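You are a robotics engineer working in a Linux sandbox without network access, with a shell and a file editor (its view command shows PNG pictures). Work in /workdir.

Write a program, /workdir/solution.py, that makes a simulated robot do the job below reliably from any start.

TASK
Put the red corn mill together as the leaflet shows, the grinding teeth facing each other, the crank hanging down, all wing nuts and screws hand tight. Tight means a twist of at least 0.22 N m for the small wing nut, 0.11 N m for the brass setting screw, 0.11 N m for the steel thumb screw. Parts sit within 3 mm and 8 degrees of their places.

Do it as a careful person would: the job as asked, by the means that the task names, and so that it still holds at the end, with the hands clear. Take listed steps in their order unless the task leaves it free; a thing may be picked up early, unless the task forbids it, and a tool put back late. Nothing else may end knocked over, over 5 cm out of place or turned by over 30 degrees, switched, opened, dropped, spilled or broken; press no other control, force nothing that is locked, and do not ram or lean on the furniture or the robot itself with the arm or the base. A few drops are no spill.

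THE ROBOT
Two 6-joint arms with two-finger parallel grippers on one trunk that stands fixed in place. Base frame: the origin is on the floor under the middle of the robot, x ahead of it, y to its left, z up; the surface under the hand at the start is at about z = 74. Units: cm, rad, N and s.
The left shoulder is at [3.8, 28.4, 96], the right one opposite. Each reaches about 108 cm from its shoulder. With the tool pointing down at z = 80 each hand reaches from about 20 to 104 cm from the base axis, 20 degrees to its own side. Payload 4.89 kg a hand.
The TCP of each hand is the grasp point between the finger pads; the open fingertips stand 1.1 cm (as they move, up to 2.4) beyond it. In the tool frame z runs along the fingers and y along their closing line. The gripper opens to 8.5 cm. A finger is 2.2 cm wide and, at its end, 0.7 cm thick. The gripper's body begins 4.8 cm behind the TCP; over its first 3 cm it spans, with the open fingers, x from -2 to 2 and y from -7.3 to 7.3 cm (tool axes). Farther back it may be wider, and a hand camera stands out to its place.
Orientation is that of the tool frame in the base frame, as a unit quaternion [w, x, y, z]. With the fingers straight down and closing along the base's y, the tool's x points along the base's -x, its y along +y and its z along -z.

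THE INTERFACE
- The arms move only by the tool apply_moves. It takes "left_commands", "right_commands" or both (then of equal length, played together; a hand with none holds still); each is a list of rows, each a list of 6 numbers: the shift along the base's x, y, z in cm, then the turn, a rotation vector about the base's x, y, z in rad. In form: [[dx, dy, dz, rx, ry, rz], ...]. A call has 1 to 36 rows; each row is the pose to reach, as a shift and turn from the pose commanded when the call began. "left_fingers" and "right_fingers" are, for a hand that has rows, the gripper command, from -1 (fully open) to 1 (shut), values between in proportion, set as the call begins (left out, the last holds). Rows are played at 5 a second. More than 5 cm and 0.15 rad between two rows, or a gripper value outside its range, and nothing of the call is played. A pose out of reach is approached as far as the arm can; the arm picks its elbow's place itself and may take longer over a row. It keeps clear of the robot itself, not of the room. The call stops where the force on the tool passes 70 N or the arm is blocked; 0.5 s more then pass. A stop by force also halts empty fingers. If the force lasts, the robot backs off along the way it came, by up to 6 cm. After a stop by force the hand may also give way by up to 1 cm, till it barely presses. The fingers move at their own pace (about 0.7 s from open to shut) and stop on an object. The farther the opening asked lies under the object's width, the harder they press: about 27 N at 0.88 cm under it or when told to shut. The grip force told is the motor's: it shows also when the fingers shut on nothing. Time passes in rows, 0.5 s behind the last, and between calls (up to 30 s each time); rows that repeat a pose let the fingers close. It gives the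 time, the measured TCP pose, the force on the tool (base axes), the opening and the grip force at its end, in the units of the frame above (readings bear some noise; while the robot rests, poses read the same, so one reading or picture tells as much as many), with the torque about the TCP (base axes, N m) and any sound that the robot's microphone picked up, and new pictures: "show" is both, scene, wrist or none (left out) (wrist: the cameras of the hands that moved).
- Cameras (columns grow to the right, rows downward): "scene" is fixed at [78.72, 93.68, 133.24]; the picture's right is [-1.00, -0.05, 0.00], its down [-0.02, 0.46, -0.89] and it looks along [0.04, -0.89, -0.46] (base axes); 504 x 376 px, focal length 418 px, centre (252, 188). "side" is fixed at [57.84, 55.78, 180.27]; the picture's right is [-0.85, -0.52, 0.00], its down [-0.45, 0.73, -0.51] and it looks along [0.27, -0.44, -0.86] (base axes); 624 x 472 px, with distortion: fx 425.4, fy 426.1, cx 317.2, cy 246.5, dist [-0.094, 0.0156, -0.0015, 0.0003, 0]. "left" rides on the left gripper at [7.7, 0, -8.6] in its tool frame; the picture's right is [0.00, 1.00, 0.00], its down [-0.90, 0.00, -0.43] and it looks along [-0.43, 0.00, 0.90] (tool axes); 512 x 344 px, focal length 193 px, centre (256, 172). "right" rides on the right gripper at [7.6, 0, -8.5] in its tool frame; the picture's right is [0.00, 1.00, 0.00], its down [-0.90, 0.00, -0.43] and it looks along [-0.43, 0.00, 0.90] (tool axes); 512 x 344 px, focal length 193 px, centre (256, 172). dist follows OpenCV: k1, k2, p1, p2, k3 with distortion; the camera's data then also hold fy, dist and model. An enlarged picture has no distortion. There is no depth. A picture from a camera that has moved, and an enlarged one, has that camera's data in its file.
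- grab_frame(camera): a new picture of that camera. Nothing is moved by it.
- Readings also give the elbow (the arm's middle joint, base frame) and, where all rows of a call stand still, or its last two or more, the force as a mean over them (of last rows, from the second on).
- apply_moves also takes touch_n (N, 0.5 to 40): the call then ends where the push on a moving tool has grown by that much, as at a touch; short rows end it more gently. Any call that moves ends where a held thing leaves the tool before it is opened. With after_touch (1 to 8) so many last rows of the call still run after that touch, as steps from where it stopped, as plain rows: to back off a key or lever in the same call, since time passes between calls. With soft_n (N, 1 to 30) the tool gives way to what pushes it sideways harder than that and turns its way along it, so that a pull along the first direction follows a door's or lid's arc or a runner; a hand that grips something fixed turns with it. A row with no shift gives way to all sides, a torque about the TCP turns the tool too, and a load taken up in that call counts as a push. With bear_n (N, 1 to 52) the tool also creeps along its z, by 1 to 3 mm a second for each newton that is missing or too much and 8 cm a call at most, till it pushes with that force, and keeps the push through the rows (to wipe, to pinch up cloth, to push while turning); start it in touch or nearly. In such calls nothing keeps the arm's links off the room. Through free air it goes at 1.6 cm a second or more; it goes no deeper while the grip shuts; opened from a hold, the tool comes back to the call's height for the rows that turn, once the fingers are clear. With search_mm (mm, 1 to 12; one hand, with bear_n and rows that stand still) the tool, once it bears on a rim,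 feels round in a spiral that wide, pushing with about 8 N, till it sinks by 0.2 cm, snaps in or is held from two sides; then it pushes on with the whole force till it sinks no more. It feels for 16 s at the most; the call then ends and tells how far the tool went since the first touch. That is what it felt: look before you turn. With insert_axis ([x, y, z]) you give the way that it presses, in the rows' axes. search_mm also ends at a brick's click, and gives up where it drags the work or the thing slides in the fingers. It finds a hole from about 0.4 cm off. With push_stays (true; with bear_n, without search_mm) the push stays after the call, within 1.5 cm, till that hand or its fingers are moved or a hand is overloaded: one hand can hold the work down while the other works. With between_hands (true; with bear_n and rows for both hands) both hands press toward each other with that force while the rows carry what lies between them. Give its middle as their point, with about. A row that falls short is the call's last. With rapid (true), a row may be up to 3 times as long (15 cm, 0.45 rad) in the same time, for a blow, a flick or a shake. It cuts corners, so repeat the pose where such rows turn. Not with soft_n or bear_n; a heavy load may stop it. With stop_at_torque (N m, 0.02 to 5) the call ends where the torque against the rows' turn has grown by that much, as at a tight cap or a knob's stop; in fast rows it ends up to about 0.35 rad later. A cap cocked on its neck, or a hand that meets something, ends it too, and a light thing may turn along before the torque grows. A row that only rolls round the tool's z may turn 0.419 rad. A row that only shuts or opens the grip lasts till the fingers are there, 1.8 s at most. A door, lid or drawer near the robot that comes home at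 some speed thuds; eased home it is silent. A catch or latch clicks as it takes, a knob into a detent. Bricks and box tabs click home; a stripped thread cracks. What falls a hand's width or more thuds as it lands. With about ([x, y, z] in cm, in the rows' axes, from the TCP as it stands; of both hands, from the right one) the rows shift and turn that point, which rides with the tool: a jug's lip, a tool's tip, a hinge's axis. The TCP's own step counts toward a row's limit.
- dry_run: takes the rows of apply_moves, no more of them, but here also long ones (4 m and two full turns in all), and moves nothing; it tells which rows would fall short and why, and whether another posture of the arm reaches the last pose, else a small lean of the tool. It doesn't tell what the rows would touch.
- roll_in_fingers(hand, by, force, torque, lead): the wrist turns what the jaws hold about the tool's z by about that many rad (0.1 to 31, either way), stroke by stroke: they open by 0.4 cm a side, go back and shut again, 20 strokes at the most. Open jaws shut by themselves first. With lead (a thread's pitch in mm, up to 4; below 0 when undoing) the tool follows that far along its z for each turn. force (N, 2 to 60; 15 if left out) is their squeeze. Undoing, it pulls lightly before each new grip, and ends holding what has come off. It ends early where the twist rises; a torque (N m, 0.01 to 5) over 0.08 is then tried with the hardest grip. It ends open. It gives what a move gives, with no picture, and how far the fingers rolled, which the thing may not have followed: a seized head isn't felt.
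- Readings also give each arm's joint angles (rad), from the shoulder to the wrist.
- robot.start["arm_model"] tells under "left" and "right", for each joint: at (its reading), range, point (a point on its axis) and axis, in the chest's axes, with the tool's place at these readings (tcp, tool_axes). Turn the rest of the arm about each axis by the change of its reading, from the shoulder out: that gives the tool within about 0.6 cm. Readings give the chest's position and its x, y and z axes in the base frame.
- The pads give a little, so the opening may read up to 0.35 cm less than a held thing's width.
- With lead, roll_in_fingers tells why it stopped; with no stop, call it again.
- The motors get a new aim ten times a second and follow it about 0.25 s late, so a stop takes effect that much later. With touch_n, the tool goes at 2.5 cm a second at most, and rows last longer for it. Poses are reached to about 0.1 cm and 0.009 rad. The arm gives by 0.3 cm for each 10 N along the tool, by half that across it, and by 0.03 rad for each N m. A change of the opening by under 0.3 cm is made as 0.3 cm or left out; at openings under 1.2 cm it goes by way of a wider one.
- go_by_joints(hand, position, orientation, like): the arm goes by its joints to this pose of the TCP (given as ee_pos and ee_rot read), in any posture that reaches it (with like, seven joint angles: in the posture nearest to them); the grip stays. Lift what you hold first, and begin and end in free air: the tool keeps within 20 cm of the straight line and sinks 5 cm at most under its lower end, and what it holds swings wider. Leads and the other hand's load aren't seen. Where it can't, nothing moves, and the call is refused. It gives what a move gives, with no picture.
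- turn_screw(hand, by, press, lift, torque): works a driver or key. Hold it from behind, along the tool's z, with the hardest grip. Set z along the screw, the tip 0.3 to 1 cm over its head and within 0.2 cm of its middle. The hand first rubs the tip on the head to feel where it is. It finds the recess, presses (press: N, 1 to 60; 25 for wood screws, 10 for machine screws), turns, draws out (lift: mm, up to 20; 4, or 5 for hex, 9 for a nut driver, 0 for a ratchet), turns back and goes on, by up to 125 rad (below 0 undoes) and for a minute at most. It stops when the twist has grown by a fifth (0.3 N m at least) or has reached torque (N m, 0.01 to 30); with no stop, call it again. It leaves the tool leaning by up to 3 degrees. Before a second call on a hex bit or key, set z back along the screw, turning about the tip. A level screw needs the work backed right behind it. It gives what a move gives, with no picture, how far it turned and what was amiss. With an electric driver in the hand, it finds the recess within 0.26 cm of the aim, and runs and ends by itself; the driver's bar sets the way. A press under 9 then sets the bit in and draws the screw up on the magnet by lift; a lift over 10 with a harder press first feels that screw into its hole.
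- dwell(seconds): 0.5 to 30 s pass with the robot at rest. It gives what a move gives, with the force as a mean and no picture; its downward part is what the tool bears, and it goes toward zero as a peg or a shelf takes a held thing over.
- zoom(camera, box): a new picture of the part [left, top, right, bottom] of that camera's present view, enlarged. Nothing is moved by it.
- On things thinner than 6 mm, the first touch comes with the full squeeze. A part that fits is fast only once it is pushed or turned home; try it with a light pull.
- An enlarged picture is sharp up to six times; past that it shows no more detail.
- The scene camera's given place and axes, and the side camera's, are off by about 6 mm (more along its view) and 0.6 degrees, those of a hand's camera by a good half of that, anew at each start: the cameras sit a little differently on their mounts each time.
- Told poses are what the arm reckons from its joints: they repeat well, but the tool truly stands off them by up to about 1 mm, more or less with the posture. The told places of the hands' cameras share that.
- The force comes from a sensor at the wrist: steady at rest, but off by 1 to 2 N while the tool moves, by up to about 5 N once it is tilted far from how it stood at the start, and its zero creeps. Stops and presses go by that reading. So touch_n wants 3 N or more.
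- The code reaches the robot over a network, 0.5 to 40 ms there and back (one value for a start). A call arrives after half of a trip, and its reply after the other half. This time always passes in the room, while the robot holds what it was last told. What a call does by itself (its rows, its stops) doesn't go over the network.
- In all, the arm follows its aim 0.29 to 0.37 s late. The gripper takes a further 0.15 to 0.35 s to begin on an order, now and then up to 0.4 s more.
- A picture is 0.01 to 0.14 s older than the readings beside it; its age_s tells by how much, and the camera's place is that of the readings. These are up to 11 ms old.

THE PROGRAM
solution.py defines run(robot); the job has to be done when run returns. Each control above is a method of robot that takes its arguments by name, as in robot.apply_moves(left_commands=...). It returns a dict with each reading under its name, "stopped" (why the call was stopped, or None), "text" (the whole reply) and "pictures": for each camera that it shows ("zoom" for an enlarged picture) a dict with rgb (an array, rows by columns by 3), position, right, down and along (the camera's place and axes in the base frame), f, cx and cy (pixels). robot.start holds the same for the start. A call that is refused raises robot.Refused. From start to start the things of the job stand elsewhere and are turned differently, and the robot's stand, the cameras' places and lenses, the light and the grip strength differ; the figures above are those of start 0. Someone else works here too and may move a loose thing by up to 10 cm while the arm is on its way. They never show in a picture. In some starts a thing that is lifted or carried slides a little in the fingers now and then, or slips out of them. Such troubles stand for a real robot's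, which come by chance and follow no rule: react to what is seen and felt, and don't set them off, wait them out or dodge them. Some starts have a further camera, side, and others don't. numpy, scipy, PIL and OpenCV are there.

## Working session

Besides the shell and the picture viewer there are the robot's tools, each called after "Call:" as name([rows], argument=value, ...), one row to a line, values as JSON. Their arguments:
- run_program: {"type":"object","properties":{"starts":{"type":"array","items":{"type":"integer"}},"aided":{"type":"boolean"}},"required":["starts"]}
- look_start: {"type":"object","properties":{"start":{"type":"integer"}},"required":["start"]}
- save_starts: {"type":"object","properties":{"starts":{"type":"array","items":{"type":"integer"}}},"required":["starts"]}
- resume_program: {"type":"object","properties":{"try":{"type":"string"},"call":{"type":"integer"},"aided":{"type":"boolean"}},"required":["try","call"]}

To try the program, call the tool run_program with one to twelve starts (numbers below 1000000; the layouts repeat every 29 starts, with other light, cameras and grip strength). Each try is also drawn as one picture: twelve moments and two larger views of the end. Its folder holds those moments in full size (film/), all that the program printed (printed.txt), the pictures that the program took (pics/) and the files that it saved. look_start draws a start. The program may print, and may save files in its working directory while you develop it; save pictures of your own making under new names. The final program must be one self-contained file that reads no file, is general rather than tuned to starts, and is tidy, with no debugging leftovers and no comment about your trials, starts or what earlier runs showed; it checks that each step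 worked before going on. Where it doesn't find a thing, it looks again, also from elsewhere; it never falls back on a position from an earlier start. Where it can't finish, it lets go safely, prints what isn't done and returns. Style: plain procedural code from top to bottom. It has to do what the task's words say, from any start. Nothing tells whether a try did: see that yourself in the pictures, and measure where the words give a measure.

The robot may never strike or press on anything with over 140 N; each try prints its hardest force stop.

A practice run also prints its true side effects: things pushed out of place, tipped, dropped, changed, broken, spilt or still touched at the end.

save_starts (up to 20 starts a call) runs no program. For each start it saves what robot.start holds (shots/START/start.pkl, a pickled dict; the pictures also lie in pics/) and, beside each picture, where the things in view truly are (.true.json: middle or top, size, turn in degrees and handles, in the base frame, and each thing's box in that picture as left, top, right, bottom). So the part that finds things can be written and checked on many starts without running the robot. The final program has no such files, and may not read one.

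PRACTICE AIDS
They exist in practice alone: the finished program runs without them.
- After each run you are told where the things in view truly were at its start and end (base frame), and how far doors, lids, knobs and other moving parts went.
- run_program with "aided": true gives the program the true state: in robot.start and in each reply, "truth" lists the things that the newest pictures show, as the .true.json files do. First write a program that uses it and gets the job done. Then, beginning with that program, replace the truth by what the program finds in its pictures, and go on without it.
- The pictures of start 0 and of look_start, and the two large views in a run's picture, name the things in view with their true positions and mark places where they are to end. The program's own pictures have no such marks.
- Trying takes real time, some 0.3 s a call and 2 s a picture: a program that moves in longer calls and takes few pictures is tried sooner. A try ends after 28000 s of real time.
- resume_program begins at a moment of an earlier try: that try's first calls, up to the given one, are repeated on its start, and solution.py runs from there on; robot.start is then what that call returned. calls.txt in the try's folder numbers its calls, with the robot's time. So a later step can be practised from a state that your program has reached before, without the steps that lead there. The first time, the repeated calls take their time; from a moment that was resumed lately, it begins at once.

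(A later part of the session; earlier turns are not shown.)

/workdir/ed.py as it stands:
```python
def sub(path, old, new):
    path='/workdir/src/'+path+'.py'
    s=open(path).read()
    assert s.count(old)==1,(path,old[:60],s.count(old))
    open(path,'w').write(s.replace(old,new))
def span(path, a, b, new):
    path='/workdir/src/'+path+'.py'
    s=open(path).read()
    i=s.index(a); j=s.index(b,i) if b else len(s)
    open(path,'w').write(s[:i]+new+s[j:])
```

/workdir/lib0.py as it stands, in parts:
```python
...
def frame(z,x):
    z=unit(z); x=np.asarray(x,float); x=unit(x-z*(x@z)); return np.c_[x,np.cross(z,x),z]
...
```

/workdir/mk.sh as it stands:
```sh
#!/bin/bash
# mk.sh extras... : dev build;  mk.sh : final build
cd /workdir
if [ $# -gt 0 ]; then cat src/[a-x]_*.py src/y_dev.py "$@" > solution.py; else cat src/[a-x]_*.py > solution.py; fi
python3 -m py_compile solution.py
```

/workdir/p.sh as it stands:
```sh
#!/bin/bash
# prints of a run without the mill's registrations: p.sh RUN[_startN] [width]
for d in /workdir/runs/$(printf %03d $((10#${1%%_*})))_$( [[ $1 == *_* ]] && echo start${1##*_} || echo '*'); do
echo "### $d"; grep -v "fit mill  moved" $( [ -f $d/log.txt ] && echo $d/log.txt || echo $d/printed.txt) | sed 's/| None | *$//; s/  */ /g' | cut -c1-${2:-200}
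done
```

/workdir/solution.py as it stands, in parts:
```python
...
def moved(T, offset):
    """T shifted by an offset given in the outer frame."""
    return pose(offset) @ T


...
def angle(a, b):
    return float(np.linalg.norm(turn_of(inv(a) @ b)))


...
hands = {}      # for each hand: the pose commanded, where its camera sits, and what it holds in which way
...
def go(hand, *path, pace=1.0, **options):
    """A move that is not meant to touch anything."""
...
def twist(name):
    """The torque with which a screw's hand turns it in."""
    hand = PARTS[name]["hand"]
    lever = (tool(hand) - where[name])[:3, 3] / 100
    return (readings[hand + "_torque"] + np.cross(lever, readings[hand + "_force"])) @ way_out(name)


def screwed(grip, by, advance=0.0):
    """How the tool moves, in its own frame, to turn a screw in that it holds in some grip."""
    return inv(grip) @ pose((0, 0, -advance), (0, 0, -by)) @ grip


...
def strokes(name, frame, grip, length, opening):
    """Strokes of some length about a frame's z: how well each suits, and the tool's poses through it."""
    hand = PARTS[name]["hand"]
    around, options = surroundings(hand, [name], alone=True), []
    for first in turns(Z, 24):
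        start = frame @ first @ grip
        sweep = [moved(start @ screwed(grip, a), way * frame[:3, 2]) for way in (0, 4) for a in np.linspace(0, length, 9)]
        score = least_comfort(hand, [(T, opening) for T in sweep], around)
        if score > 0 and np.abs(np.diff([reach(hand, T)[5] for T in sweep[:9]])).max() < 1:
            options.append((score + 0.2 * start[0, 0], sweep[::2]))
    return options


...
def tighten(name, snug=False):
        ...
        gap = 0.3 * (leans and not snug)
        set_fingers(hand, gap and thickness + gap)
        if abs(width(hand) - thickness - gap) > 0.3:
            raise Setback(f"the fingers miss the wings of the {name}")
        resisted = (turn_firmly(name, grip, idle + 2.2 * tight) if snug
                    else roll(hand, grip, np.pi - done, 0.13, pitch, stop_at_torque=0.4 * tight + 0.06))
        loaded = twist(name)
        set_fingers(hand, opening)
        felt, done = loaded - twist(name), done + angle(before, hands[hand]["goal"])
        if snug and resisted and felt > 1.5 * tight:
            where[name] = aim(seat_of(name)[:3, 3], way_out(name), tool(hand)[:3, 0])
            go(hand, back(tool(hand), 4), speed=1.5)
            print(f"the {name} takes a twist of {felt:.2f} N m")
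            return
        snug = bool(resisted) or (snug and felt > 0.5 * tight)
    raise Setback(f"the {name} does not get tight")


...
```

View /workdir/runs/048_start21/film.png

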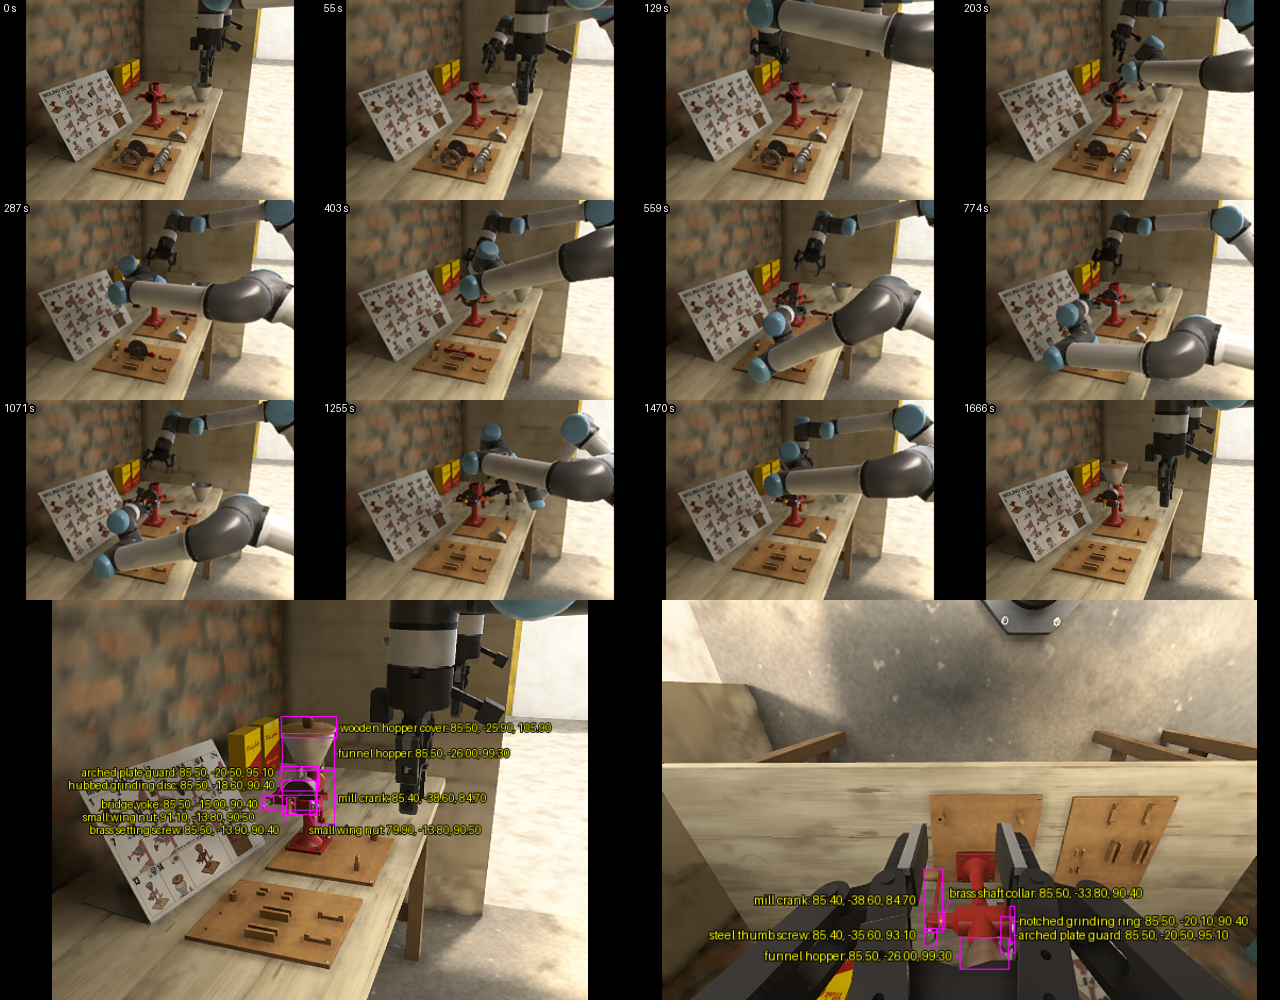

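```bash
cd /workdir && for d in runs/044_* runs/047_* runs/048_*; do echo $d $(stat -c %y $(ls -tr $d/pics/*.png | head -1) | cut -c6-19) $(stat -c %y $d/film.png | cut -c6-19) $(stat -c %y $d/calls.txt | cut -c6-19); done; grep -il "crack" runs/048*/log.txt; grep -E "sound|heard" runs/048*/log.txt | cut -c1-300 | head; ./mk.sh; awk 'length>120{print FILENAME": "FNR": "length}' solution.py; python3 -m pyflakes solution.py 2>&1 | head; wc solution.py; for f in src/[a-x]_*.py; do echo $f $(tail -c 4 $f | xxd -p); done; df -h /workdir | tail -1
```

```text
runs/044_start20 01-01 00:00:00 01-01 00:00:00 01-01 00:00:00
runs/044_start21 01-01 00:00:00 01-01 00:00:00 01-01 00:00:00
runs/044_start22 01-01 00:00:00 01-01 00:00:00 01-01 00:00:00
runs/044_start23 01-01 00:00:00 01-01 00:00:00 01-01 00:00:00
runs/047_start21 01-01 00:00:00 01-01 00:00:00 01-01 00:00:00
runs/047_start5 01-01 00:00:00 01-01 00:00:00 01-01 00:00:00
runs/048_start21 01-01 00:00:00 01-01 00:00:00 01-01 00:00:00
runs/048_start7 01-01 00:00:00 01-01 00:00:00 01-01 00:00:00
solution.py: 1822: 122
python3.13: No module named pyflakes
 2003 12541 95474 solution.py
src/a_math.py
src/b_solid.py
src/c_things.py
src/c_w_parts.py
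src/d_arm.py
src/e_see.py
src/f_find.py
src/g_handle.py
src/h_fit.py
src/i_screw.py
src/x_run.py
/dev/vda        252G  8.9G   73G  11% /bash: xxd: command not found
bash: xxd: command not found
bash: xxd: command not found
bash: xxd: command not found
bash: xxd: command not found
bash: xxd: command not found
bash: xxd: command not found
bash: xxd: command not found
bash: xxd: command not found
bash: xxd: command not found
bash: xxd: command not found
```

```bash
cd /workdir && ./p.sh 48_7 230 | sed -n '/forced after seating second/,/before setting/p' | grep -v "fit mill"
```

```text
setback: forced after seating second wing nut
== before trouble565 at call 565 t=1171.2 cpu=311 rss=467
 truth [([91.1, 6.2, 90.5], 0.0), ([79.9, 6.2, 90.5], 180.0)]
 #572 closest second wing nut 1.35 of 13 [91.1 5.4 90.5] [-1.27 1.1 1.11]
 #572 fit second wing nut off seat [-0.02 0.01 0.01] [0.001 1.432 0.002] moved [ 0. -0. -0.] 0.000 found [0.91 0.88 0.46] [117]
 #575 fit second wing nut off seat [ 0. 0.06 -0. ] [0.001 1.432 0.001] moved [ 0.03 0.05 -0.01] 0.002 found [0.92 0.93 0.47] [120]
 #596 firmly False by 0.39 over -0.25 w 0.55 phase -1.03
 #604 t=1250 l p [91.29 9.68 90.99] F [1.5, 4.2, -2.5] T [-0.32, 0.07, -0.37] w 0.0 18.8 | stopped in row 2 (left hand): the held thing left the tool; the commanded pose is now the measured one
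 #611 firmly False by 0.39 over -0.48 w 0.0 phase -0.64
setback: the fingers miss the wings of the second wing nut
== before trouble613 at call 613 t=1259.8 cpu=327 rss=467
 truth [([91.1, 6.2, 90.5], 0.0), ([79.9, 6.2, 90.5], 180.0)]
 #620 closest second wing nut 1.30 of 13 [91.1 5.4 90.5] [-1.12 -1.33 -1.33]
 #620 fit second wing nut off seat [ 0. -0.02 -0.01] [ 0.006 -1.742 0.002] moved [ 0. -0. -0.] 0.000 found [0.87 0.87 0.44] [121]
 #623 fit second wing nut off seat [ 0. 0.05 -0. ] [ 0.001 -1.744 0.001] moved [0. 0.07 0.01] 0.005 found [0.9 0.93 0.49] [124]
 #635 firmly True by 0.11 over 0.01 w 0.63 phase -1.28
the second wing nut takes a twist of 0.51 N m
 #639 fit second wing nut off seat [ 0.01 0.02 -0.03] [ 0. -1.761 -0.002] moved [ 0.01 0.02 -0.03] 0.117 found [0.91 0.93 0.52] [126]
 #642 fit first wing nut off seat [ 0. 0.03 -0. ] [-0.003 -0.42 -0.001] moved [ 0. 0.03 -0. ] 0.107 found [0.92 0.94 0.55] [128]
 #650 firmly True by 0.10 over 0.02 w 0.63 phase 0.52
the first wing nut takes a twist of 0.53 N m
== before setting at call 652 t=1346.5 cpu=346 rss=467
```

```bash
cd /workdir && python3 - <<'E'
from ed import *
sub('i_screw','''        sweep = [moved(start @ screwed(grip, a), way * frame[:3, 2]) for way in (0, 4) for a in np.linspace(0, length, 9)]
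''','''        sweep = [moved(start @ screwed(grip, a), way * frame[:3, 2])
                 for way in (0, 4) for a in np.linspace(0, length, 9)]
''')
sub('i_screw','''        felt, done = loaded - twist(name), done + angle(before, hands[hand]["goal"])
''','''        felt, turned = loaded - twist(name), angle(before, hands[hand]["goal"])
        if resisted and not snug:  # a stop leaves the tool wherever the wings have pushed it
            go(hand, before @ screwed(grip, turned, pitch * turned / (2 * np.pi)), speed=0.5)
''')
sub('i_screw','''        snug = bool(resisted) or (snug and felt > 0.5 * tight)
''','''        snug, done = bool(resisted) or (snug and felt > 0.5 * tight), done + turned
''')
E
./mk.sh; python3 - <<'E'
import ast,re,collections
s=open('/workdir/solution.py').read(); t=ast.parse(s)
names=collections.Counter(n.id for n in ast.walk(t) if isinstance(n,ast.Name) and isinstance(n.ctx,ast.Load))
top=[]
for n in t.body:
    if isinstance(n,ast.FunctionDef): top.append(n.name)
    elif isinstance(n,ast.Assign): top+=[x.id for g in n.targets for x in ast.walk(g) if isinstance(x,ast.Name)]
    elif isinstance(n,(ast.Import,ast.ImportFrom)): top+=[a.asname or a.name for a in n.names]
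print('unused',[x for x in top if not names[x]], 'dups',[k for k,v in collections.Counter(top).items() if v>1])
import builtins
for f in t.body:
    if isinstance(f,ast.FunctionDef):
        st={n.id for n in ast.walk(f) if isinstance(n,ast.Name) and isinstance(n.ctx,ast.Store)}|{a.arg for n in ast.walk(f) if isinstance(n,ast.arguments) for a in n.args+n.kwonlyargs+[x for x in (n.vararg,n.kwarg) if x]}|{n.name for n in ast.walk(f) if isinstance(n,(ast.FunctionDef,ast.ExceptHandler)) and n is not f and n.name}
        ld={n.id for n in ast.walk(f) if isinstance(n,ast.Name) and isinstance(n.ctx,ast.Load)}
        u=[x for x in st-ld if x!='_']; und=[x for x in ld-st-set(top) if not hasattr(builtins,x)]
        if u or und: print(f.name,'unused',u,'undefined',und)
print([i+1 for i,l in enumerate(s.split('\n')) if len(l)>120 or l!=l.rstrip()])
print('blank',[(s[:m.start()].count('\n'),len(m.group(1))) for m in re.finditer(r'[^\n](\n+)(?=# -----|def |class |@cache)',s) if len(m.group(1))!=3 and not s[:m.start()+1].endswith('@cache') and not s[:m.start()+1].split('\n')[-1].startswith('# ---')], [s[:m.start()].count('\n') for m in re.finditer(r'\n{4}',s)])
E
grep -n "#" solution.py | grep -v "# -----" | cut -c1-170; grep -n "open(\|import \|truth" solution.py
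```

```text
unused ['run'] dups []
call unused [] undefined ['Setback']
play unused [] undefined ['Setback']
go unused [] undefined ['Setback']
travel unused [] undefined ['Setback']
go_to_any unused [] undefined ['NoWay']
inspect unused [] undefined ['NoWay']
find unused [] undefined ['Setback']
find_mill unused [] undefined ['Setback']
plan_pick unused [] undefined ['Setback']
see_lying unused [] undefined ['Setback']
close_on unused [] undefined ['Setback']
pick_up unused [] undefined ['Setback']
withdraw unused [] undefined ['Setback']
see_grip unused [] undefined ['Setback']
hand_over unused [] undefined ['Setback']
put_down unused [] undefined ['Setback']
bring_into_grip unused [] undefined ['Setback']
look_again unused [] undefined ['Setback']
line_up unused [] undefined ['Setback']
push_to unused [] undefined ['Setback']
start_thread unused [] undefined ['Setback']
tighten unused [] undefined ['Setback']
assemble unused [] undefined ['Setback']
persist unused [] undefined ['Setback']
[]
blank [] []
337:SEATS = {  # in the mill's frame and in the leaflet's order
354:LAID_OUT = {  # how the parts stand on a flat top or in their holders, the most distinct ones first
372:link = {}       # the robot, the table's height, the first pictures, and the tool poses of the grips tried so far
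373:readings = {}   # its latest readings
374:where = {}      # the poses of the things that have been found, in the base frame
375:hands = {}      # for each hand: the pose commanded, where its camera sits, and what it holds in which way
492:THREADS = {  # the pitch, the twist that counts as tight, and an opening in which the wings can turn
542:SWEEP = vec(80, 70, 45, 25, 25, 10)  # about how far each joint moves the hand per radian
1023:IN_REACH = vec(60, -45), vec(110, 45)  # the corners of the rectangle in which the hands could work on a mill
1024:STATIONS = [((-1.5, 6), (0.45, -0.3, -1), 58), ((6.5, 14), (0.2, -0.1, -1), 49)]  # the point seen, the way, how far
1795:FIRST_TURN = 0.8  # rad, before the fingers first let go
1877:    leans = sweep[0][:3, 2] @ way_out(name) > -np.cos(0.1)  # then the wings need play between the fingers
1900:        if resisted and not snug:  # a stop leaves the tool wherever the wings have pushed it
1945:    if name == "second wing nut":  # it draws the yoke straight, which eases the first one
7:from functools import cache
8:from itertools import chain, product
10:import cv2
11:import numpy as np
12:from scipy.ndimage import minimum_filter1d
13:from scipy.optimize import least_squares
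14:from scipy.sparse.csgraph import dijkstra
15:from scipy.spatial import ConvexHull, cKDTree
16:from scipy.spatial.transform import Rotation
```

```bash
cd /workdir && (python3 dry.py 0 20 0 > /tmp/d1.txt 2>&1 & python3 dry.py 0 0 0 > /tmp/d2.txt 2>&1; wait); grep -E "==|SETB|!!|Error|takes" /tmp/d1.txt | cut -c1-170 | tr '\n' ';'; echo; grep -E "==|SETB|!!|Error|takes" /tmp/d2.txt | cut -c1-170 | tr '\n' ';'
```

```text
== ring;== auger;== disc;== thimble;== yoke;== first wing nut;the first wing nut takes a twist of 0.60 N m;== second wing nut;the second wing nut takes a twist of 0.60 N m;the first wing nut takes a twist of 0.60 N m;== setting screw;the setting screw takes a twist of 0.60 N m;== collar;== crank;== thumb screw;the thumb screw takes a twist of 0.60 N m;== guard;== hopper;== cover;
== ring;== auger;== disc;== thimble;== yoke;== first wing nut;the first wing nut takes a twist of 0.60 N m;== second wing nut;   !! joint jump 0.52 left glide go;the second wing nut takes a twist of 0.60 N m;the first wing nut takes a twist of 0.60 N m;== setting screw;the setting screw takes a twist of 0.60 N m;== collar;== crank;== thumb screw;the thumb screw takes a twist of 0.60 N m;== guard;== hopper;== cover;
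```

```bash
cd /workdir && ./mk.sh && cp solution.py good_v7_candidate.py && rm -rf src_v7 && cp -r src src_v7 && md5sum solution.py
```

```text
eb31447822ad00de7b687ec7b43e5129  solution.py
```

Call:
run_program(starts=[24,25,26,27,28,108,1003,2048,777,4242])

```text
start 24: the program ran to its end; ended at 1835 s after 874 calls; force stops 0; side effects: none; picture: runs/049_start24/film.png
truly, at the start (base frame, cm): notched grinding ring middle [80.5, 34.9, 79.0], turned 90.0 degrees; feed auger middle [70.2, 27.4, 77.8], turned 0.0 degrees; hubbed grinding disc middle [80.5, 28.6, 79.1], turned 90.0 degrees; brass thrust thimble middle [74.1, -1.7, 75.8], turned -69.0 degrees; bridge yoke middle [80.7, 22.5, 76.1], turned 101.0 degrees; brass shaft collar middle [75.3, -8.0, 75.4], turned -68.0 degrees; mill crank middle [69.5, -29.4, 75.4], turned -95.0 degrees; arched plate guard middle [70.5, 5.0, 77.6], turned -90.0 degrees; funnel hopper middle [73.4, -43.9, 79.4], turned -103.0 degrees; wooden hopper cover middle [99.4, -25.7, 76.0], turned -98.0 degrees; small wing nut middle [87.5, 31.4, 75.9], turned -82.0 degrees; small wing nut middle [91.4, 33.2, 75.9], turned -84.0 degrees; brass setting screw middle [91.5, 24.2, 77.2], turned -90.0 degrees; steel thumb screw middle [70.5, -14.5, 77.2], turned -90.0 degrees
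truly, at the end (base frame, cm): notched grinding ring middle [85.5, -0.1, 90.4], turned -180.0 degrees; feed auger middle [85.5, -6.5, 90.4], turned 144.0 degrees; hubbed grinding disc middle [85.5, 1.5, 90.4], turned 146.0 degrees; brass thrust thimble middle [85.5, 3.3, 90.4], turned 0.0 degrees; bridge yoke middle [85.5, 5.0, 90.4], turned -166.0 degrees; brass shaft collar middle [85.5, -13.8, 90.4], turned 180.0 degrees; mill crank middle [85.3, -18.7, 84.7], turned -93.0 degrees; arched plate guard middle [85.5, -0.5, 95.1], turned -90.0 degrees; funnel hopper middle [85.5, -5.9, 99.3], turned -35.0 degrees; wooden hopper cover middle [85.4, -5.9, 105.9], turned -153.0 degrees; small wing nut middle [79.9, 6.2, 90.5], turned 0.0 degrees; small wing nut middle [91.1, 6.2, 90.5], turned 0.0 degrees; brass setting screw middle [85.5, 6.1, 90.4], turned 0.0 degrees; steel thumb screw middle [85.5, -15.6, 93.1], turned -33.0 degrees
setback: the first wing nut is not where it was
the first wing nut takes a twist of 0.50 N m
the second wing nut takes a twist of 0.53 N m
the first wing nut takes a twist of 0.50 N m
the setting screw takes a twist of 0.62 N m
the thumb screw takes a twist of 0.48 N m
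the mill is put together

start 25: the program ran to its end; ended at 2750 s after 970 calls; force stops 0; side effects: none; picture: runs/049_start25/film.png
truly, at the start (base frame, cm): notched grinding ring middle [80.5, 34.9, 79.0], turned 90.0 degrees; feed auger middle [70.2, 27.4, 77.8], turned 0.0 degrees; hubbed grinding disc middle [80.5, 28.6, 79.1], turned 90.0 degrees; brass thrust thimble middle [78.5, 0.9, 75.8], turned -87.0 degrees; bridge yoke middle [84.0, 20.2, 76.1], turned 91.0 degrees; brass shaft collar middle [71.8, -9.9, 75.4], turned -91.0 degrees; mill crank middle [72.7, -29.2, 75.4], turned -70.0 degrees; arched plate guard middle [70.5, 5.0, 77.6], turned -90.0 degrees; funnel hopper middle [67.8, -46.9, 79.4], turned -84.0 degrees; wooden hopper cover middle [95.0, -29.0, 76.0], turned -73.0 degrees; small wing nut middle [88.6, 35.5, 75.9], turned -94.0 degrees; small wing nut middle [87.5, 26.0, 75.9], turned -105.0 degrees; brass setting screw middle [91.5, 24.2, 77.2], turned -90.0 degrees; steel thumb screw middle [70.5, -14.5, 77.2], turned -90.0 degrees
truly, at the end (base frame, cm): notched grinding ring middle [80.5, 34.9, 79.0], turned 90.0 degrees; feed auger middle [70.2, 27.4, 77.8], turned 0.0 degrees; hubbed grinding disc middle [80.5, 28.6, 79.1], turned 90.0 degrees; brass thrust thimble middle [78.5, 0.9, 75.8], turned -87.0 degrees; bridge yoke middle [84.0, 20.2, 76.1], turned 91.0 degrees; brass shaft collar middle [71.8, -9.9, 75.4], turned -91.0 degrees; mill crank middle [72.7, -29.2, 75.4], turned -70.0 degrees; arched plate guard middle [70.5, 5.0, 77.6], turned -90.0 degrees; funnel hopper middle [67.8, -46.9, 79.4], turned -84.0 degrees; wooden hopper cover middle [95.0, -29.0, 76.0], turned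 -73.0 degrees; small wing nut middle [88.6, 35.5, 75.9], turned -94.0 degrees; small wing nut middle [87.5, 26.0, 75.9], turned -105.0 degrees; brass setting screw middle [91.5, 24.2, 77.2], turned -90.0 degrees; steel thumb screw middle [70.5, -14.5, 77.2], turned -90.0 degrees
setback: the ring is not between the fingers
setback: the ring is not to be seen
setback: the ring is not between the fingers
setback: the ring is not where it was
setback: the ring is not where it was
setback: the ring is not to be seen
setback: the ring is not where it was
setback: the left hand did not get there (it fell short)
setback: the ring is not to be seen
setback: the ring is not where it was
not put on: ring, auger, disc, thimble, yoke, first wing nut, second wing nut, setting screw, collar, crank, thumb screw, guard, hopper, cover

start 26: the program ran to its end; ended at 1682 s after 805 calls; force stops 0; side effects: none; picture: runs/049_start26/film.png
truly, at the start (base frame, cm): notched grinding ring middle [80.5, 34.9, 79.0], turned 90.0 degrees; feed auger middle [70.2, 27.4, 77.8], turned 0.0 degrees; hubbed grinding disc middle [80.5, 28.6, 79.1], turned 90.0 degrees; brass thrust thimble middle [73.9, -4.5, 75.8], turned -86.0 degrees; bridge yoke middle [81.9, 24.6, 76.1], turned 92.0 degrees; brass shaft collar middle [77.5, -12.1, 75.4], turned -59.0 degrees; mill crank middle [69.9, -26.8, 75.4], turned -84.0 degrees; arched plate guard middle [70.5, 5.0, 77.6], turned -90.0 degrees; funnel hopper middle [74.4, -47.6, 79.4], turned -101.0 degrees; wooden hopper cover middle [100.8, -33.2, 76.0], turned -118.0 degrees; small wing nut middle [87.6, 33.5, 75.9], turned -87.0 degrees; small wing nut middle [91.9, 33.9, 75.9], turned -87.0 degrees; brass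 setting screw middle [91.5, 24.2, 77.2], turned -90.0 degrees; steel thumb screw middle [70.5, -14.5, 77.2], turned -90.0 degrees
truly, at the end (base frame, cm): notched grinding ring middle [85.5, -0.1, 90.4], turned 86.0 degrees; feed auger middle [85.5, -6.6, 90.4], turned 49.0 degrees; hubbed grinding disc middle [85.5, 1.4, 90.4], turned 46.0 degrees; brass thrust thimble middle [85.5, 3.3, 90.4], turned 0.0 degrees; bridge yoke middle [85.5, 5.0, 90.4], turned -172.0 degrees; brass shaft collar middle [85.5, -13.8, 90.4], turned 0.0 degrees; mill crank middle [85.3, -18.6, 84.7], turned -93.0 degrees; arched plate guard middle [85.5, -0.5, 95.1], turned -90.0 degrees; funnel hopper middle [85.5, -5.9, 99.3], turned -9.0 degrees; wooden hopper cover middle [85.4, -6.0, 105.9], turned -120.0 degrees; small wing nut middle [91.1, 6.2, 90.5], turned -180.0 degrees; small wing nut middle [79.9, 6.2, 90.5], turned 0.0 degrees; brass setting screw middle [85.5, 6.1, 90.4], turned -180.0 degrees; steel thumb screw middle [85.5, -15.6, 93.1], turned -33.0 degrees
the first wing nut takes a twist of 0.53 N m
the second wing nut takes a twist of 0.51 N m
the first wing nut takes a twist of 0.54 N m
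the setting screw takes a twist of 0.26 N m
the thumb screw takes a twist of 0.51 N m
the mill is put together

start 27: the program ran to its end; ended at 1732 s after 838 calls; force stops 0; side effects: none; picture: runs/049_start27/film.png
truly, at the start (base frame, cm): notched grinding ring middle [80.5, 34.9, 79.0], turned 90.0 degrees; feed auger middle [70.2, 27.4, 77.8], turned 0.0 degrees; hubbed grinding disc middle [80.5, 28.6, 79.1], turned 90.0 degrees; brass thrust thimble middle [75.5, -11.8, 75.8], turned -78.0 degrees; bridge yoke middle [81.9, 22.4, 76.1], turned 99.0 degrees; brass shaft collar middle [73.1, -6.1, 75.4], turned -111.0 degrees; mill crank middle [71.6, -29.6, 75.4], turned -75.0 degrees; arched plate guard middle [70.5, 5.0, 77.6], turned -90.0 degrees; funnel hopper middle [73.0, -47.7, 79.4], turned -101.0 degrees; wooden hopper cover middle [92.1, -31.2, 76.0], turned -98.0 degrees; small wing nut middle [87.9, 35.9, 75.9], turned -82.0 degrees; small wing nut middle [92.1, 31.1, 75.9], turned -88.0 degrees; brass setting screw middle [91.5, 24.2, 77.2], turned -90.0 degrees; steel thumb screw middle [70.5, -14.5, 77.2], turned -90.0 degrees
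truly, at the end (base frame, cm): notched grinding ring middle [85.5, -0.1, 90.4], turned 0.0 degrees; feed auger middle [85.5, -6.6, 90.4], turned 177.0 degrees; hubbed grinding disc middle [85.5, 1.4, 90.4], turned 178.0 degrees; brass thrust thimble middle [85.5, 3.3, 90.4], turned 180.0 degrees; bridge yoke middle [85.5, 5.0, 90.4], turned -155.0 degrees; brass shaft collar middle [85.5, -13.8, 90.4], turned -1.0 degrees; mill crank middle [85.4, -18.5, 84.7], turned -92.0 degrees; arched plate guard middle [85.5, -0.5, 95.1], turned -90.0 degrees; funnel hopper middle [85.5, -6.1, 99.3], turned -10.0 degrees; wooden hopper cover middle [85.4, -6.0, 105.9], turned -4.0 degrees; small wing nut middle [91.1, 6.2, 90.5], turned 0.0 degrees; small wing nut middle [79.9, 6.2, 90.5], turned 180.0 degrees; brass setting screw middle [85.5, 6.1, 90.4], turned -180.0 degrees; steel thumb screw middle [85.4, -15.5, 93.1], turned 148.0 degrees
the first wing nut takes a twist of 0.53 N m
the second wing nut takes a twist of 0.50 N m
the first wing nut takes a twist of 0.55 N m
the setting screw takes a twist of 0.47 N m
the thumb screw takes a twist of 0.46 N m
the mill is put together

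start 28: the program ran to its end; ended at 1709 s after 804 calls; force stops 0; side effects: none; picture: runs/049_start28/film.png
truly, at the start (base frame, cm): notched grinding ring middle [80.5, 34.9, 79.0], turned 90.0 degrees; feed auger middle [70.2, 27.4, 77.8], turned 0.0 degrees; hubbed grinding disc middle [80.5, 28.6, 79.1], turned 90.0 degrees; brass thrust thimble middle [79.8, -12.6, 75.8], turned -90.0 degrees; bridge yoke middle [84.5, 18.4, 76.1], turned 101.0 degrees; brass shaft collar middle [76.7, -1.6, 75.4], turned -56.0 degrees; mill crank middle [69.1, -26.6, 75.4], turned -94.0 degrees; arched plate guard middle [70.5, 5.0, 77.6], turned -90.0 degrees; funnel hopper middle [68.1, -46.3, 79.4], turned -78.0 degrees; wooden hopper cover middle [103.7, -31.3, 76.0], turned -76.0 degrees; small wing nut middle [87.2, 30.8, 75.9], turned -103.0 degrees; small wing nut middle [81.2, 24.1, 75.9], turned -88.0 degrees; brass setting screw middle [91.5, 24.2, 77.2], turned -90.0 degrees; steel thumb screw middle [70.5, -14.5, 77.2], turned -90.0 degrees
truly, at the end (base frame, cm): notched grinding ring middle [85.5, -0.1, 90.4], turned 0.0 degrees; feed auger middle [85.5, -6.6, 90.4], turned 172.0 degrees; hubbed grinding disc middle [85.5, 1.4, 90.4], turned 173.0 degrees; brass thrust thimble middle [85.5, 3.3, 90.4], turned 0.0 degrees; bridge yoke middle [85.5, 5.0, 90.4], turned -173.0 degrees; brass shaft collar middle [85.5, -13.8, 90.4], turned -180.0 degrees; mill crank middle [85.3, -18.6, 84.7], turned -93.0 degrees; arched plate guard middle [85.5, -0.5, 95.1], turned -90.0 degrees; funnel hopper middle [85.5, -6.1, 99.3], turned 13.0 degrees; wooden hopper cover middle [85.5, -6.0, 105.9], turned -116.0 degrees; small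 wing nut middle [91.1, 6.2, 90.5], turned 0.0 degrees; small wing nut middle [79.9, 6.2, 90.5], turned 0.0 degrees; brass setting screw middle [85.5, 6.1, 90.4], turned 0.0 degrees; steel thumb screw middle [85.4, -15.6, 93.1], turned -32.0 degrees
the first wing nut takes a twist of 0.51 N m
the second wing nut takes a twist of 0.49 N m
the first wing nut takes a twist of 0.55 N m
the setting screw takes a twist of 0.59 N m
the thumb screw takes a twist of 0.50 N m
the mill is put together

start 108: the program ran to its end; ended at 1786 s after 847 calls; force stops 0; side effects: none; picture: runs/049_start108/film.png
truly, at the start (base frame, cm): notched grinding ring middle [80.5, 14.9, 79.0], turned 90.0 degrees; feed auger middle [70.2, 7.4, 77.8], turned 0.0 degrees; hubbed grinding disc middle [80.5, 8.6, 79.1], turned 90.0 degrees; brass thrust thimble middle [82.2, -18.8, 75.8], turned -96.0 degrees; bridge yoke middle [81.1, 5.1, 76.1], turned 91.0 degrees; brass shaft collar middle [70.5, -29.4, 75.4], turned -88.0 degrees; mill crank middle [73.3, -44.2, 75.4], turned -96.0 degrees; arched plate guard middle [70.5, -15.0, 77.6], turned -90.0 degrees; funnel hopper middle [69.1, -66.7, 79.4], turned -85.0 degrees; wooden hopper cover middle [91.3, -61.4, 76.0], turned -72.0 degrees; small wing nut middle [87.9, 12.4, 75.9], turned -103.0 degrees; small wing nut middle [91.5, 10.2, 75.9], turned -90.0 degrees; brass setting screw middle [91.5, 4.2, 77.2], turned -90.0 degrees; steel thumb screw middle [70.5, -34.5, 77.2], turned -90.0 degrees
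truly, at the end (base frame, cm): notched grinding ring middle [85.5, -20.1, 90.4], turned 90.0 degrees; feed auger middle [85.5, -26.6, 90.4], turned 60.0 degrees; hubbed grinding disc middle [85.6, -18.6, 90.4], turned 57.0 degrees; brass thrust thimble middle [85.5, -16.7, 90.4], turned 0.0 degrees; bridge yoke middle [85.5, -15.0, 90.4], turned -142.0 degrees; brass shaft collar middle [85.5, -33.8, 90.4], turned -1.0 degrees; mill crank middle [85.3, -38.5, 84.7], turned -93.0 degrees; arched plate guard middle [85.5, -20.5, 95.1], turned -90.0 degrees; funnel hopper middle [85.5, -26.0, 99.3], turned -23.0 degrees; wooden hopper cover middle [85.4, -25.9, 105.9], turned -10.0 degrees; small wing nut middle [91.1, -13.8, 90.5], turned 0.0 degrees; small wing nut middle [79.9, -13.8, 90.5], turned 0.0 degrees; brass setting screw middle [85.5, -13.9, 90.4], turned 180.0 degrees; steel thumb screw middle [85.5, -35.5, 93.1], turned 133.0 degrees
the first wing nut takes a twist of 0.54 N m
the second wing nut takes a twist of 0.56 N m
the first wing nut takes a twist of 0.53 N m
the setting screw takes a twist of 0.45 N m
the thumb screw takes a twist of 0.39 N m
setback: the left hand finds no place to look from
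setback: the left hand finds no place to look from
the mill is put together

start 1003: the program ran to its end; ended at 1675 s after 811 calls; force stops 0; side effects: none; picture: runs/049_start1003/film.png
truly, at the start (base frame, cm): notched grinding ring middle [80.5, 34.9, 79.0], turned 90.0 degrees; feed auger middle [70.2, 27.4, 77.8], turned 0.0 degrees; hubbed grinding disc middle [80.5, 28.6, 79.1], turned 90.0 degrees; brass thrust thimble middle [78.6, -5.5, 75.8], turned -95.0 degrees; bridge yoke middle [81.9, 22.5, 76.1], turned 96.0 degrees; brass shaft collar middle [74.4, -11.7, 75.4], turned -95.0 degrees; mill crank middle [69.9, -25.0, 75.4], turned -103.0 degrees; arched plate guard middle [70.5, 5.0, 77.6], turned -90.0 degrees; funnel hopper middle [72.7, -46.8, 79.4], turned -115.0 degrees; wooden hopper cover middle [97.0, -26.2, 76.0], turned -118.0 degrees; small wing nut middle [87.8, 32.6, 75.9], turned -104.0 degrees; small wing nut middle [91.5, 30.2, 75.9], turned -90.0 degrees; brass setting screw middle [91.5, 24.2, 77.2], turned -90.0 degrees; steel thumb screw middle [70.5, -14.5, 77.2], turned -90.0 degrees
truly, at the end (base frame, cm): notched grinding ring middle [85.5, -0.1, 90.4], turned 180.0 degrees; feed auger middle [85.5, -6.5, 90.4], turned 170.0 degrees; hubbed grinding disc middle [85.5, 1.5, 90.4], turned 171.0 degrees; brass thrust thimble middle [85.5, 3.3, 90.4], turned 0.0 degrees; bridge yoke middle [85.5, 5.0, 90.4], turned -163.0 degrees; brass shaft collar middle [85.5, -13.8, 90.4], turned 0.0 degrees; mill crank middle [85.4, -18.5, 84.7], turned -92.0 degrees; arched plate guard middle [85.5, -0.5, 95.1], turned -90.0 degrees; funnel hopper middle [85.5, -6.0, 99.3], turned -24.0 degrees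; wooden hopper cover middle [85.4, -6.0, 105.9], turned 177.0 degrees; small wing nut middle [79.9, 6.2, 90.5], turned 0.0 degrees; small wing nut middle [91.1, 6.2, 90.5], turned 0.0 degrees; brass setting screw middle [85.5, 6.1, 90.4], turned 0.0 degrees; steel thumb screw middle [85.4, -15.5, 93.1], turned 148.0 degrees
the first wing nut takes a twist of 0.49 N m
the second wing nut takes a twist of 0.51 N m
the first wing nut takes a twist of 0.53 N m
the setting screw takes a twist of 0.71 N m
the thumb screw takes a twist of 0.38 N m
the mill is put together

start 2048: the program ran to its end; ended at 1729 s after 815 calls; force stops 0; side effects: none; picture: runs/049_start2048/film.png
truly, at the start (base frame, cm): notched grinding ring middle [80.5, 34.9, 79.0], turned 90.0 degrees; feed auger middle [70.2, 27.4, 77.8], turned 0.0 degrees; hubbed grinding disc middle [80.5, 28.6, 79.1], turned 90.0 degrees; brass thrust thimble middle [84.2, 2.5, 75.8], turned -53.0 degrees; bridge yoke middle [84.0, 20.2, 76.1], turned 91.0 degrees; brass shaft collar middle [74.2, -1.6, 75.4], turned -56.0 degrees; mill crank middle [70.7, -27.6, 75.4], turned -88.0 degrees; arched plate guard middle [70.5, 5.0, 77.6], turned -90.0 degrees; funnel hopper middle [74.3, -46.0, 79.4], turned -83.0 degrees; wooden hopper cover middle [94.3, -27.0, 76.0], turned -100.0 degrees; small wing nut middle [78.4, 24.2, 75.9], turned -89.0 degrees; small wing nut middle [87.2, 31.7, 75.9], turned -88.0 degrees; brass setting screw middle [91.5, 24.2, 77.2], turned -90.0 degrees; steel thumb screw middle [70.5, -14.5, 77.2], turned -90.0 degrees
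truly, at the end (base frame, cm): notched grinding ring middle [85.5, -0.1, 90.4], turned 95.0 degrees; feed auger middle [85.5, -6.6, 90.4], turned 167.0 degrees; hubbed grinding disc middle [85.5, 1.4, 90.4], turned 168.0 degrees; brass thrust thimble middle [85.5, 3.3, 90.4], turned 180.0 degrees; bridge yoke middle [85.5, 5.0, 90.4], turned -171.0 degrees; brass shaft collar middle [85.5, -13.8, 90.4], turned 180.0 degrees; mill crank middle [85.3, -18.6, 84.7], turned -93.0 degrees; arched plate guard middle [85.5, -0.5, 95.1], turned -90.0 degrees; funnel hopper middle [85.4, -6.0, 99.3], turned -16.0 degrees; wooden hopper cover middle [85.5, -6.0, 105.9], turned -164.0 degrees; small wing nut middle [79.9, 6.2, 90.5], turned 180.0 degrees; small wing nut middle [91.1, 6.2, 90.5], turned -180.0 degrees; brass setting screw middle [85.5, 6.1, 90.4], turned -180.0 degrees; steel thumb screw middle [85.5, -15.5, 93.1], turned 148.0 degrees
the first wing nut takes a twist of 0.52 N m
the second wing nut takes a twist of 0.52 N m
the first wing nut takes a twist of 0.49 N m
the setting screw takes a twist of 0.41 N m
the thumb screw takes a twist of 0.52 N m
the mill is put together

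start 777: the program did not end by itself; ended at 82 s after 104 calls; force stops 0; side effects: none; picture: runs/049_start777/film.png
truly, at the start (base frame, cm): notched grinding ring middle [80.5, 34.9, 79.0], turned 90.0 degrees; feed auger middle [70.2, 27.4, 77.8], turned 0.0 degrees; hubbed grinding disc middle [80.5, 28.6, 79.1], turned 90.0 degrees; brass thrust thimble middle [81.8, 3.8, 75.8], turned -66.0 degrees; bridge yoke middle [81.1, 22.8, 76.1], turned 88.0 degrees; brass shaft collar middle [77.9, -12.5, 75.4], turned -93.0 degrees; mill crank middle [72.3, -28.4, 75.4], turned -93.0 degrees; arched plate guard middle [70.5, 5.0, 77.6], turned -90.0 degrees; funnel hopper middle [68.7, -44.9, 79.4], turned -78.0 degrees; wooden hopper cover middle [95.9, -27.2, 76.0], turned -78.0 degrees; small wing nut middle [89.7, 35.4, 75.9], turned -98.0 degrees; small wing nut middle [87.9, 30.3, 75.9], turned -95.0 degrees; brass setting screw middle [91.5, 24.2, 77.2], turned -90.0 degrees; steel thumb screw middle [70.5, -14.5, 77.2], turned -90.0 degrees
truly, at the end (base frame, cm): notched grinding ring middle [80.5, 34.9, 79.0], turned 90.0 degrees; feed auger middle [70.2, 27.4, 77.8], turned 0.0 degrees; hubbed grinding disc middle [80.5, 28.6, 79.1], turned 90.0 degrees; brass thrust thimble middle [81.8, 3.8, 75.8], turned -66.0 degrees; bridge yoke middle [81.1, 22.8, 76.1], turned 88.0 degrees; brass shaft collar middle [77.9, -12.5, 75.4], turned -93.0 degrees; mill crank middle [72.3, -28.4, 75.4], turned -93.0 degrees; arched plate guard middle [70.5, 5.0, 77.6], turned -90.0 degrees; funnel hopper middle [68.7, -44.9, 79.4], turned -78.0 degrees; wooden hopper cover middle [95.9, -27.2, 76.0], turned -78.0 degrees; small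 wing nut middle [89.7, 35.4, 75.9], turned -98.0 degrees; small wing nut middle [87.9, 30.3, 75.9], turned -95.0 degrees; brass setting screw middle [91.5, 24.2, 77.2], turned -90.0 degrees; steel thumb screw middle [70.5, -14.5, 77.2], turned -90.0 degrees

start 4242: the program ran to its end; ended at 1676 s after 804 calls; force stops 0; side effects: none; picture: runs/049_start4242/film.png
truly, at the start (base frame, cm): notched grinding ring middle [80.5, 34.9, 79.0], turned 90.0 degrees; feed auger middle [70.2, 27.4, 77.8], turned 0.0 degrees; hubbed grinding disc middle [80.5, 28.6, 79.1], turned 90.0 degrees; brass thrust thimble middle [81.8, 1.6, 75.8], turned -112.0 degrees; bridge yoke middle [84.0, 20.2, 76.1], turned 91.0 degrees; brass shaft collar middle [74.6, -0.7, 75.4], turned -102.0 degrees; mill crank middle [71.1, -25.8, 75.4], turned -107.0 degrees; arched plate guard middle [70.5, 5.0, 77.6], turned -90.0 degrees; funnel hopper middle [72.4, -47.5, 79.4], turned -108.0 degrees; wooden hopper cover middle [97.8, -31.4, 76.0], turned -57.0 degrees; small wing nut middle [90.0, 37.0, 75.9], turned -98.0 degrees; small wing nut middle [87.5, 26.1, 75.9], turned -94.0 degrees; brass setting screw middle [91.5, 24.2, 77.2], turned -90.0 degrees; steel thumb screw middle [70.5, -14.5, 77.2], turned -90.0 degrees
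truly, at the end (base frame, cm): notched grinding ring middle [85.5, -0.1, 90.4], turned 180.0 degrees; feed auger middle [85.5, -6.6, 90.4], turned 178.0 degrees; hubbed grinding disc middle [85.5, 1.4, 90.4], turned 178.0 degrees; brass thrust thimble middle [85.5, 3.3, 90.4], turned 0.0 degrees; bridge yoke middle [85.5, 5.0, 90.4], turned -129.0 degrees; brass shaft collar middle [85.5, -13.8, 90.4], turned 179.0 degrees; mill crank middle [85.5, -18.5, 84.7], turned -92.0 degrees; arched plate guard middle [85.5, -0.5, 95.1], turned -90.0 degrees; funnel hopper middle [85.5, -6.0, 99.3], turned -18.0 degrees; wooden hopper cover middle [85.5, -6.0, 105.9], turned -59.0 degrees; small wing nut middle [91.1, 6.2, 90.5], turned 0.0 degrees; small wing nut middle [79.9, 6.2, 90.5], turned 180.0 degrees; brass setting screw middle [85.5, 6.1, 90.4], turned 0.0 degrees; steel thumb screw middle [85.4, -15.5, 93.1], turned 148.0 degrees
the first wing nut takes a twist of 0.48 N m
the second wing nut takes a twist of 0.58 N m
the first wing nut takes a twist of 0.55 N m
the setting screw takes a twist of 0.53 N m
the thumb screw takes a twist of 0.55 N m
the mill is put together
```

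```bash
cd /workdir; ls runs/049_start777 runs/049_start25; cat runs/049_start777/printed.txt; tail -8 runs/049_start777/calls.txt; cat runs/049_start25/printed.txt; sed -n 78,150p runs/049_start25/calls.txt | tr '\n' ';'; free -m; dmesg 2>/dev/null | tail -5
```

```text
runs/049_start25:
calls.txt
film
film.png
pics
printed.txt
solution.py

runs/049_start777:
calls.txt
film
film.png
pics
printed.txt
solution.py
97 81.5 s zoom
98 81.5 s zoom
99 81.6 s zoom
100 81.6 s zoom
101 81.6 s zoom
102 81.6 s zoom
103 81.6 s zoom
104 81.6 s zoom
setback: the ring is not between the fingers
setback: the ring is not to be seen
setback: the ring is not between the fingers
setback: the ring is not where it was
setback: the ring is not where it was
setback: the ring is not to be seen
setback: the ring is not where it was
setback: the left hand did not get there (it fell short)
setback: the ring is not to be seen
setback: the ring is not where it was
not put on: ring, auger, disc, thimble, yoke, first wing nut, second wing nut, setting screw, collar, crank, thumb screw, guard, hopper, cover
78 79.6 s apply_moves;79 83.5 s apply_moves;80 84.4 s apply_moves;81 84.4 s zoom;82 84.5 s zoom;83 84.5 s zoom;84 84.6 s zoom;85 84.6 s zoom;86 84.7 s zoom;87 84.7 s zoom;88 84.8 s zoom;89 84.8 s zoom;90 84.8 s zoom;91 84.9 s zoom;92 84.9 s zoom;93 85.0 s zoom;94 85.1 s zoom;95 85.1 s zoom;96 85.2 s zoom;97 85.2 s zoom;98 85.3 s zoom;99 85.3 s zoom;100 85.4 s zoom;101 85.4 s zoom;102 85.4 s zoom;103 85.5 s zoom;104 85.5 s zoom;105 119.4 s apply_moves;106 124.1 s apply_moves;107 124.1 s zoom;108 129.9 s apply_moves;109 130.0 s zoom;110 163.2 s apply_moves;111 164.1 s apply_moves;112 166.3 s apply_moves;113 167.1 s apply_moves;114 167.2 s zoom;115 167.2 s zoom;116 167.2 s zoom;117 167.3 s zoom;118 167.3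 s zoom;119 167.4 s zoom;120 167.4 s zoom;121 167.5 s zoom;122 167.5 s zoom;123 167.6 s zoom;124 167.6 s zoom;125 167.7 s zoom;126 167.7 s zoom;127 167.8 s zoom;128 167.8 s zoom;129 167.9 s zoom;130 167.9 s zoom;131 167.9 s zoom;132 168.0 s zoom;133 168.0 s zoom;134 168.1 s zoom;135 168.1 s zoom;136 168.2 s zoom;137 168.2 s zoom;138 172.4 s apply_moves;139 173.2 s apply_moves;140 177.2 s apply_moves;141 178.1 s apply_moves;142 178.1 s zoom;143 178.2 s zoom;144 178.2 s zoom;145 178.2 s zoom;146 178.3 s zoom;147 178.3 s zoom;148 178.4 s zoom;149 178.4 s zoom;150 178.4 s zoom;               total        used        free      shared  buff/cache   available
Mem:            3984         318        3734          13         111        3665
Swap:              0           0           0
```

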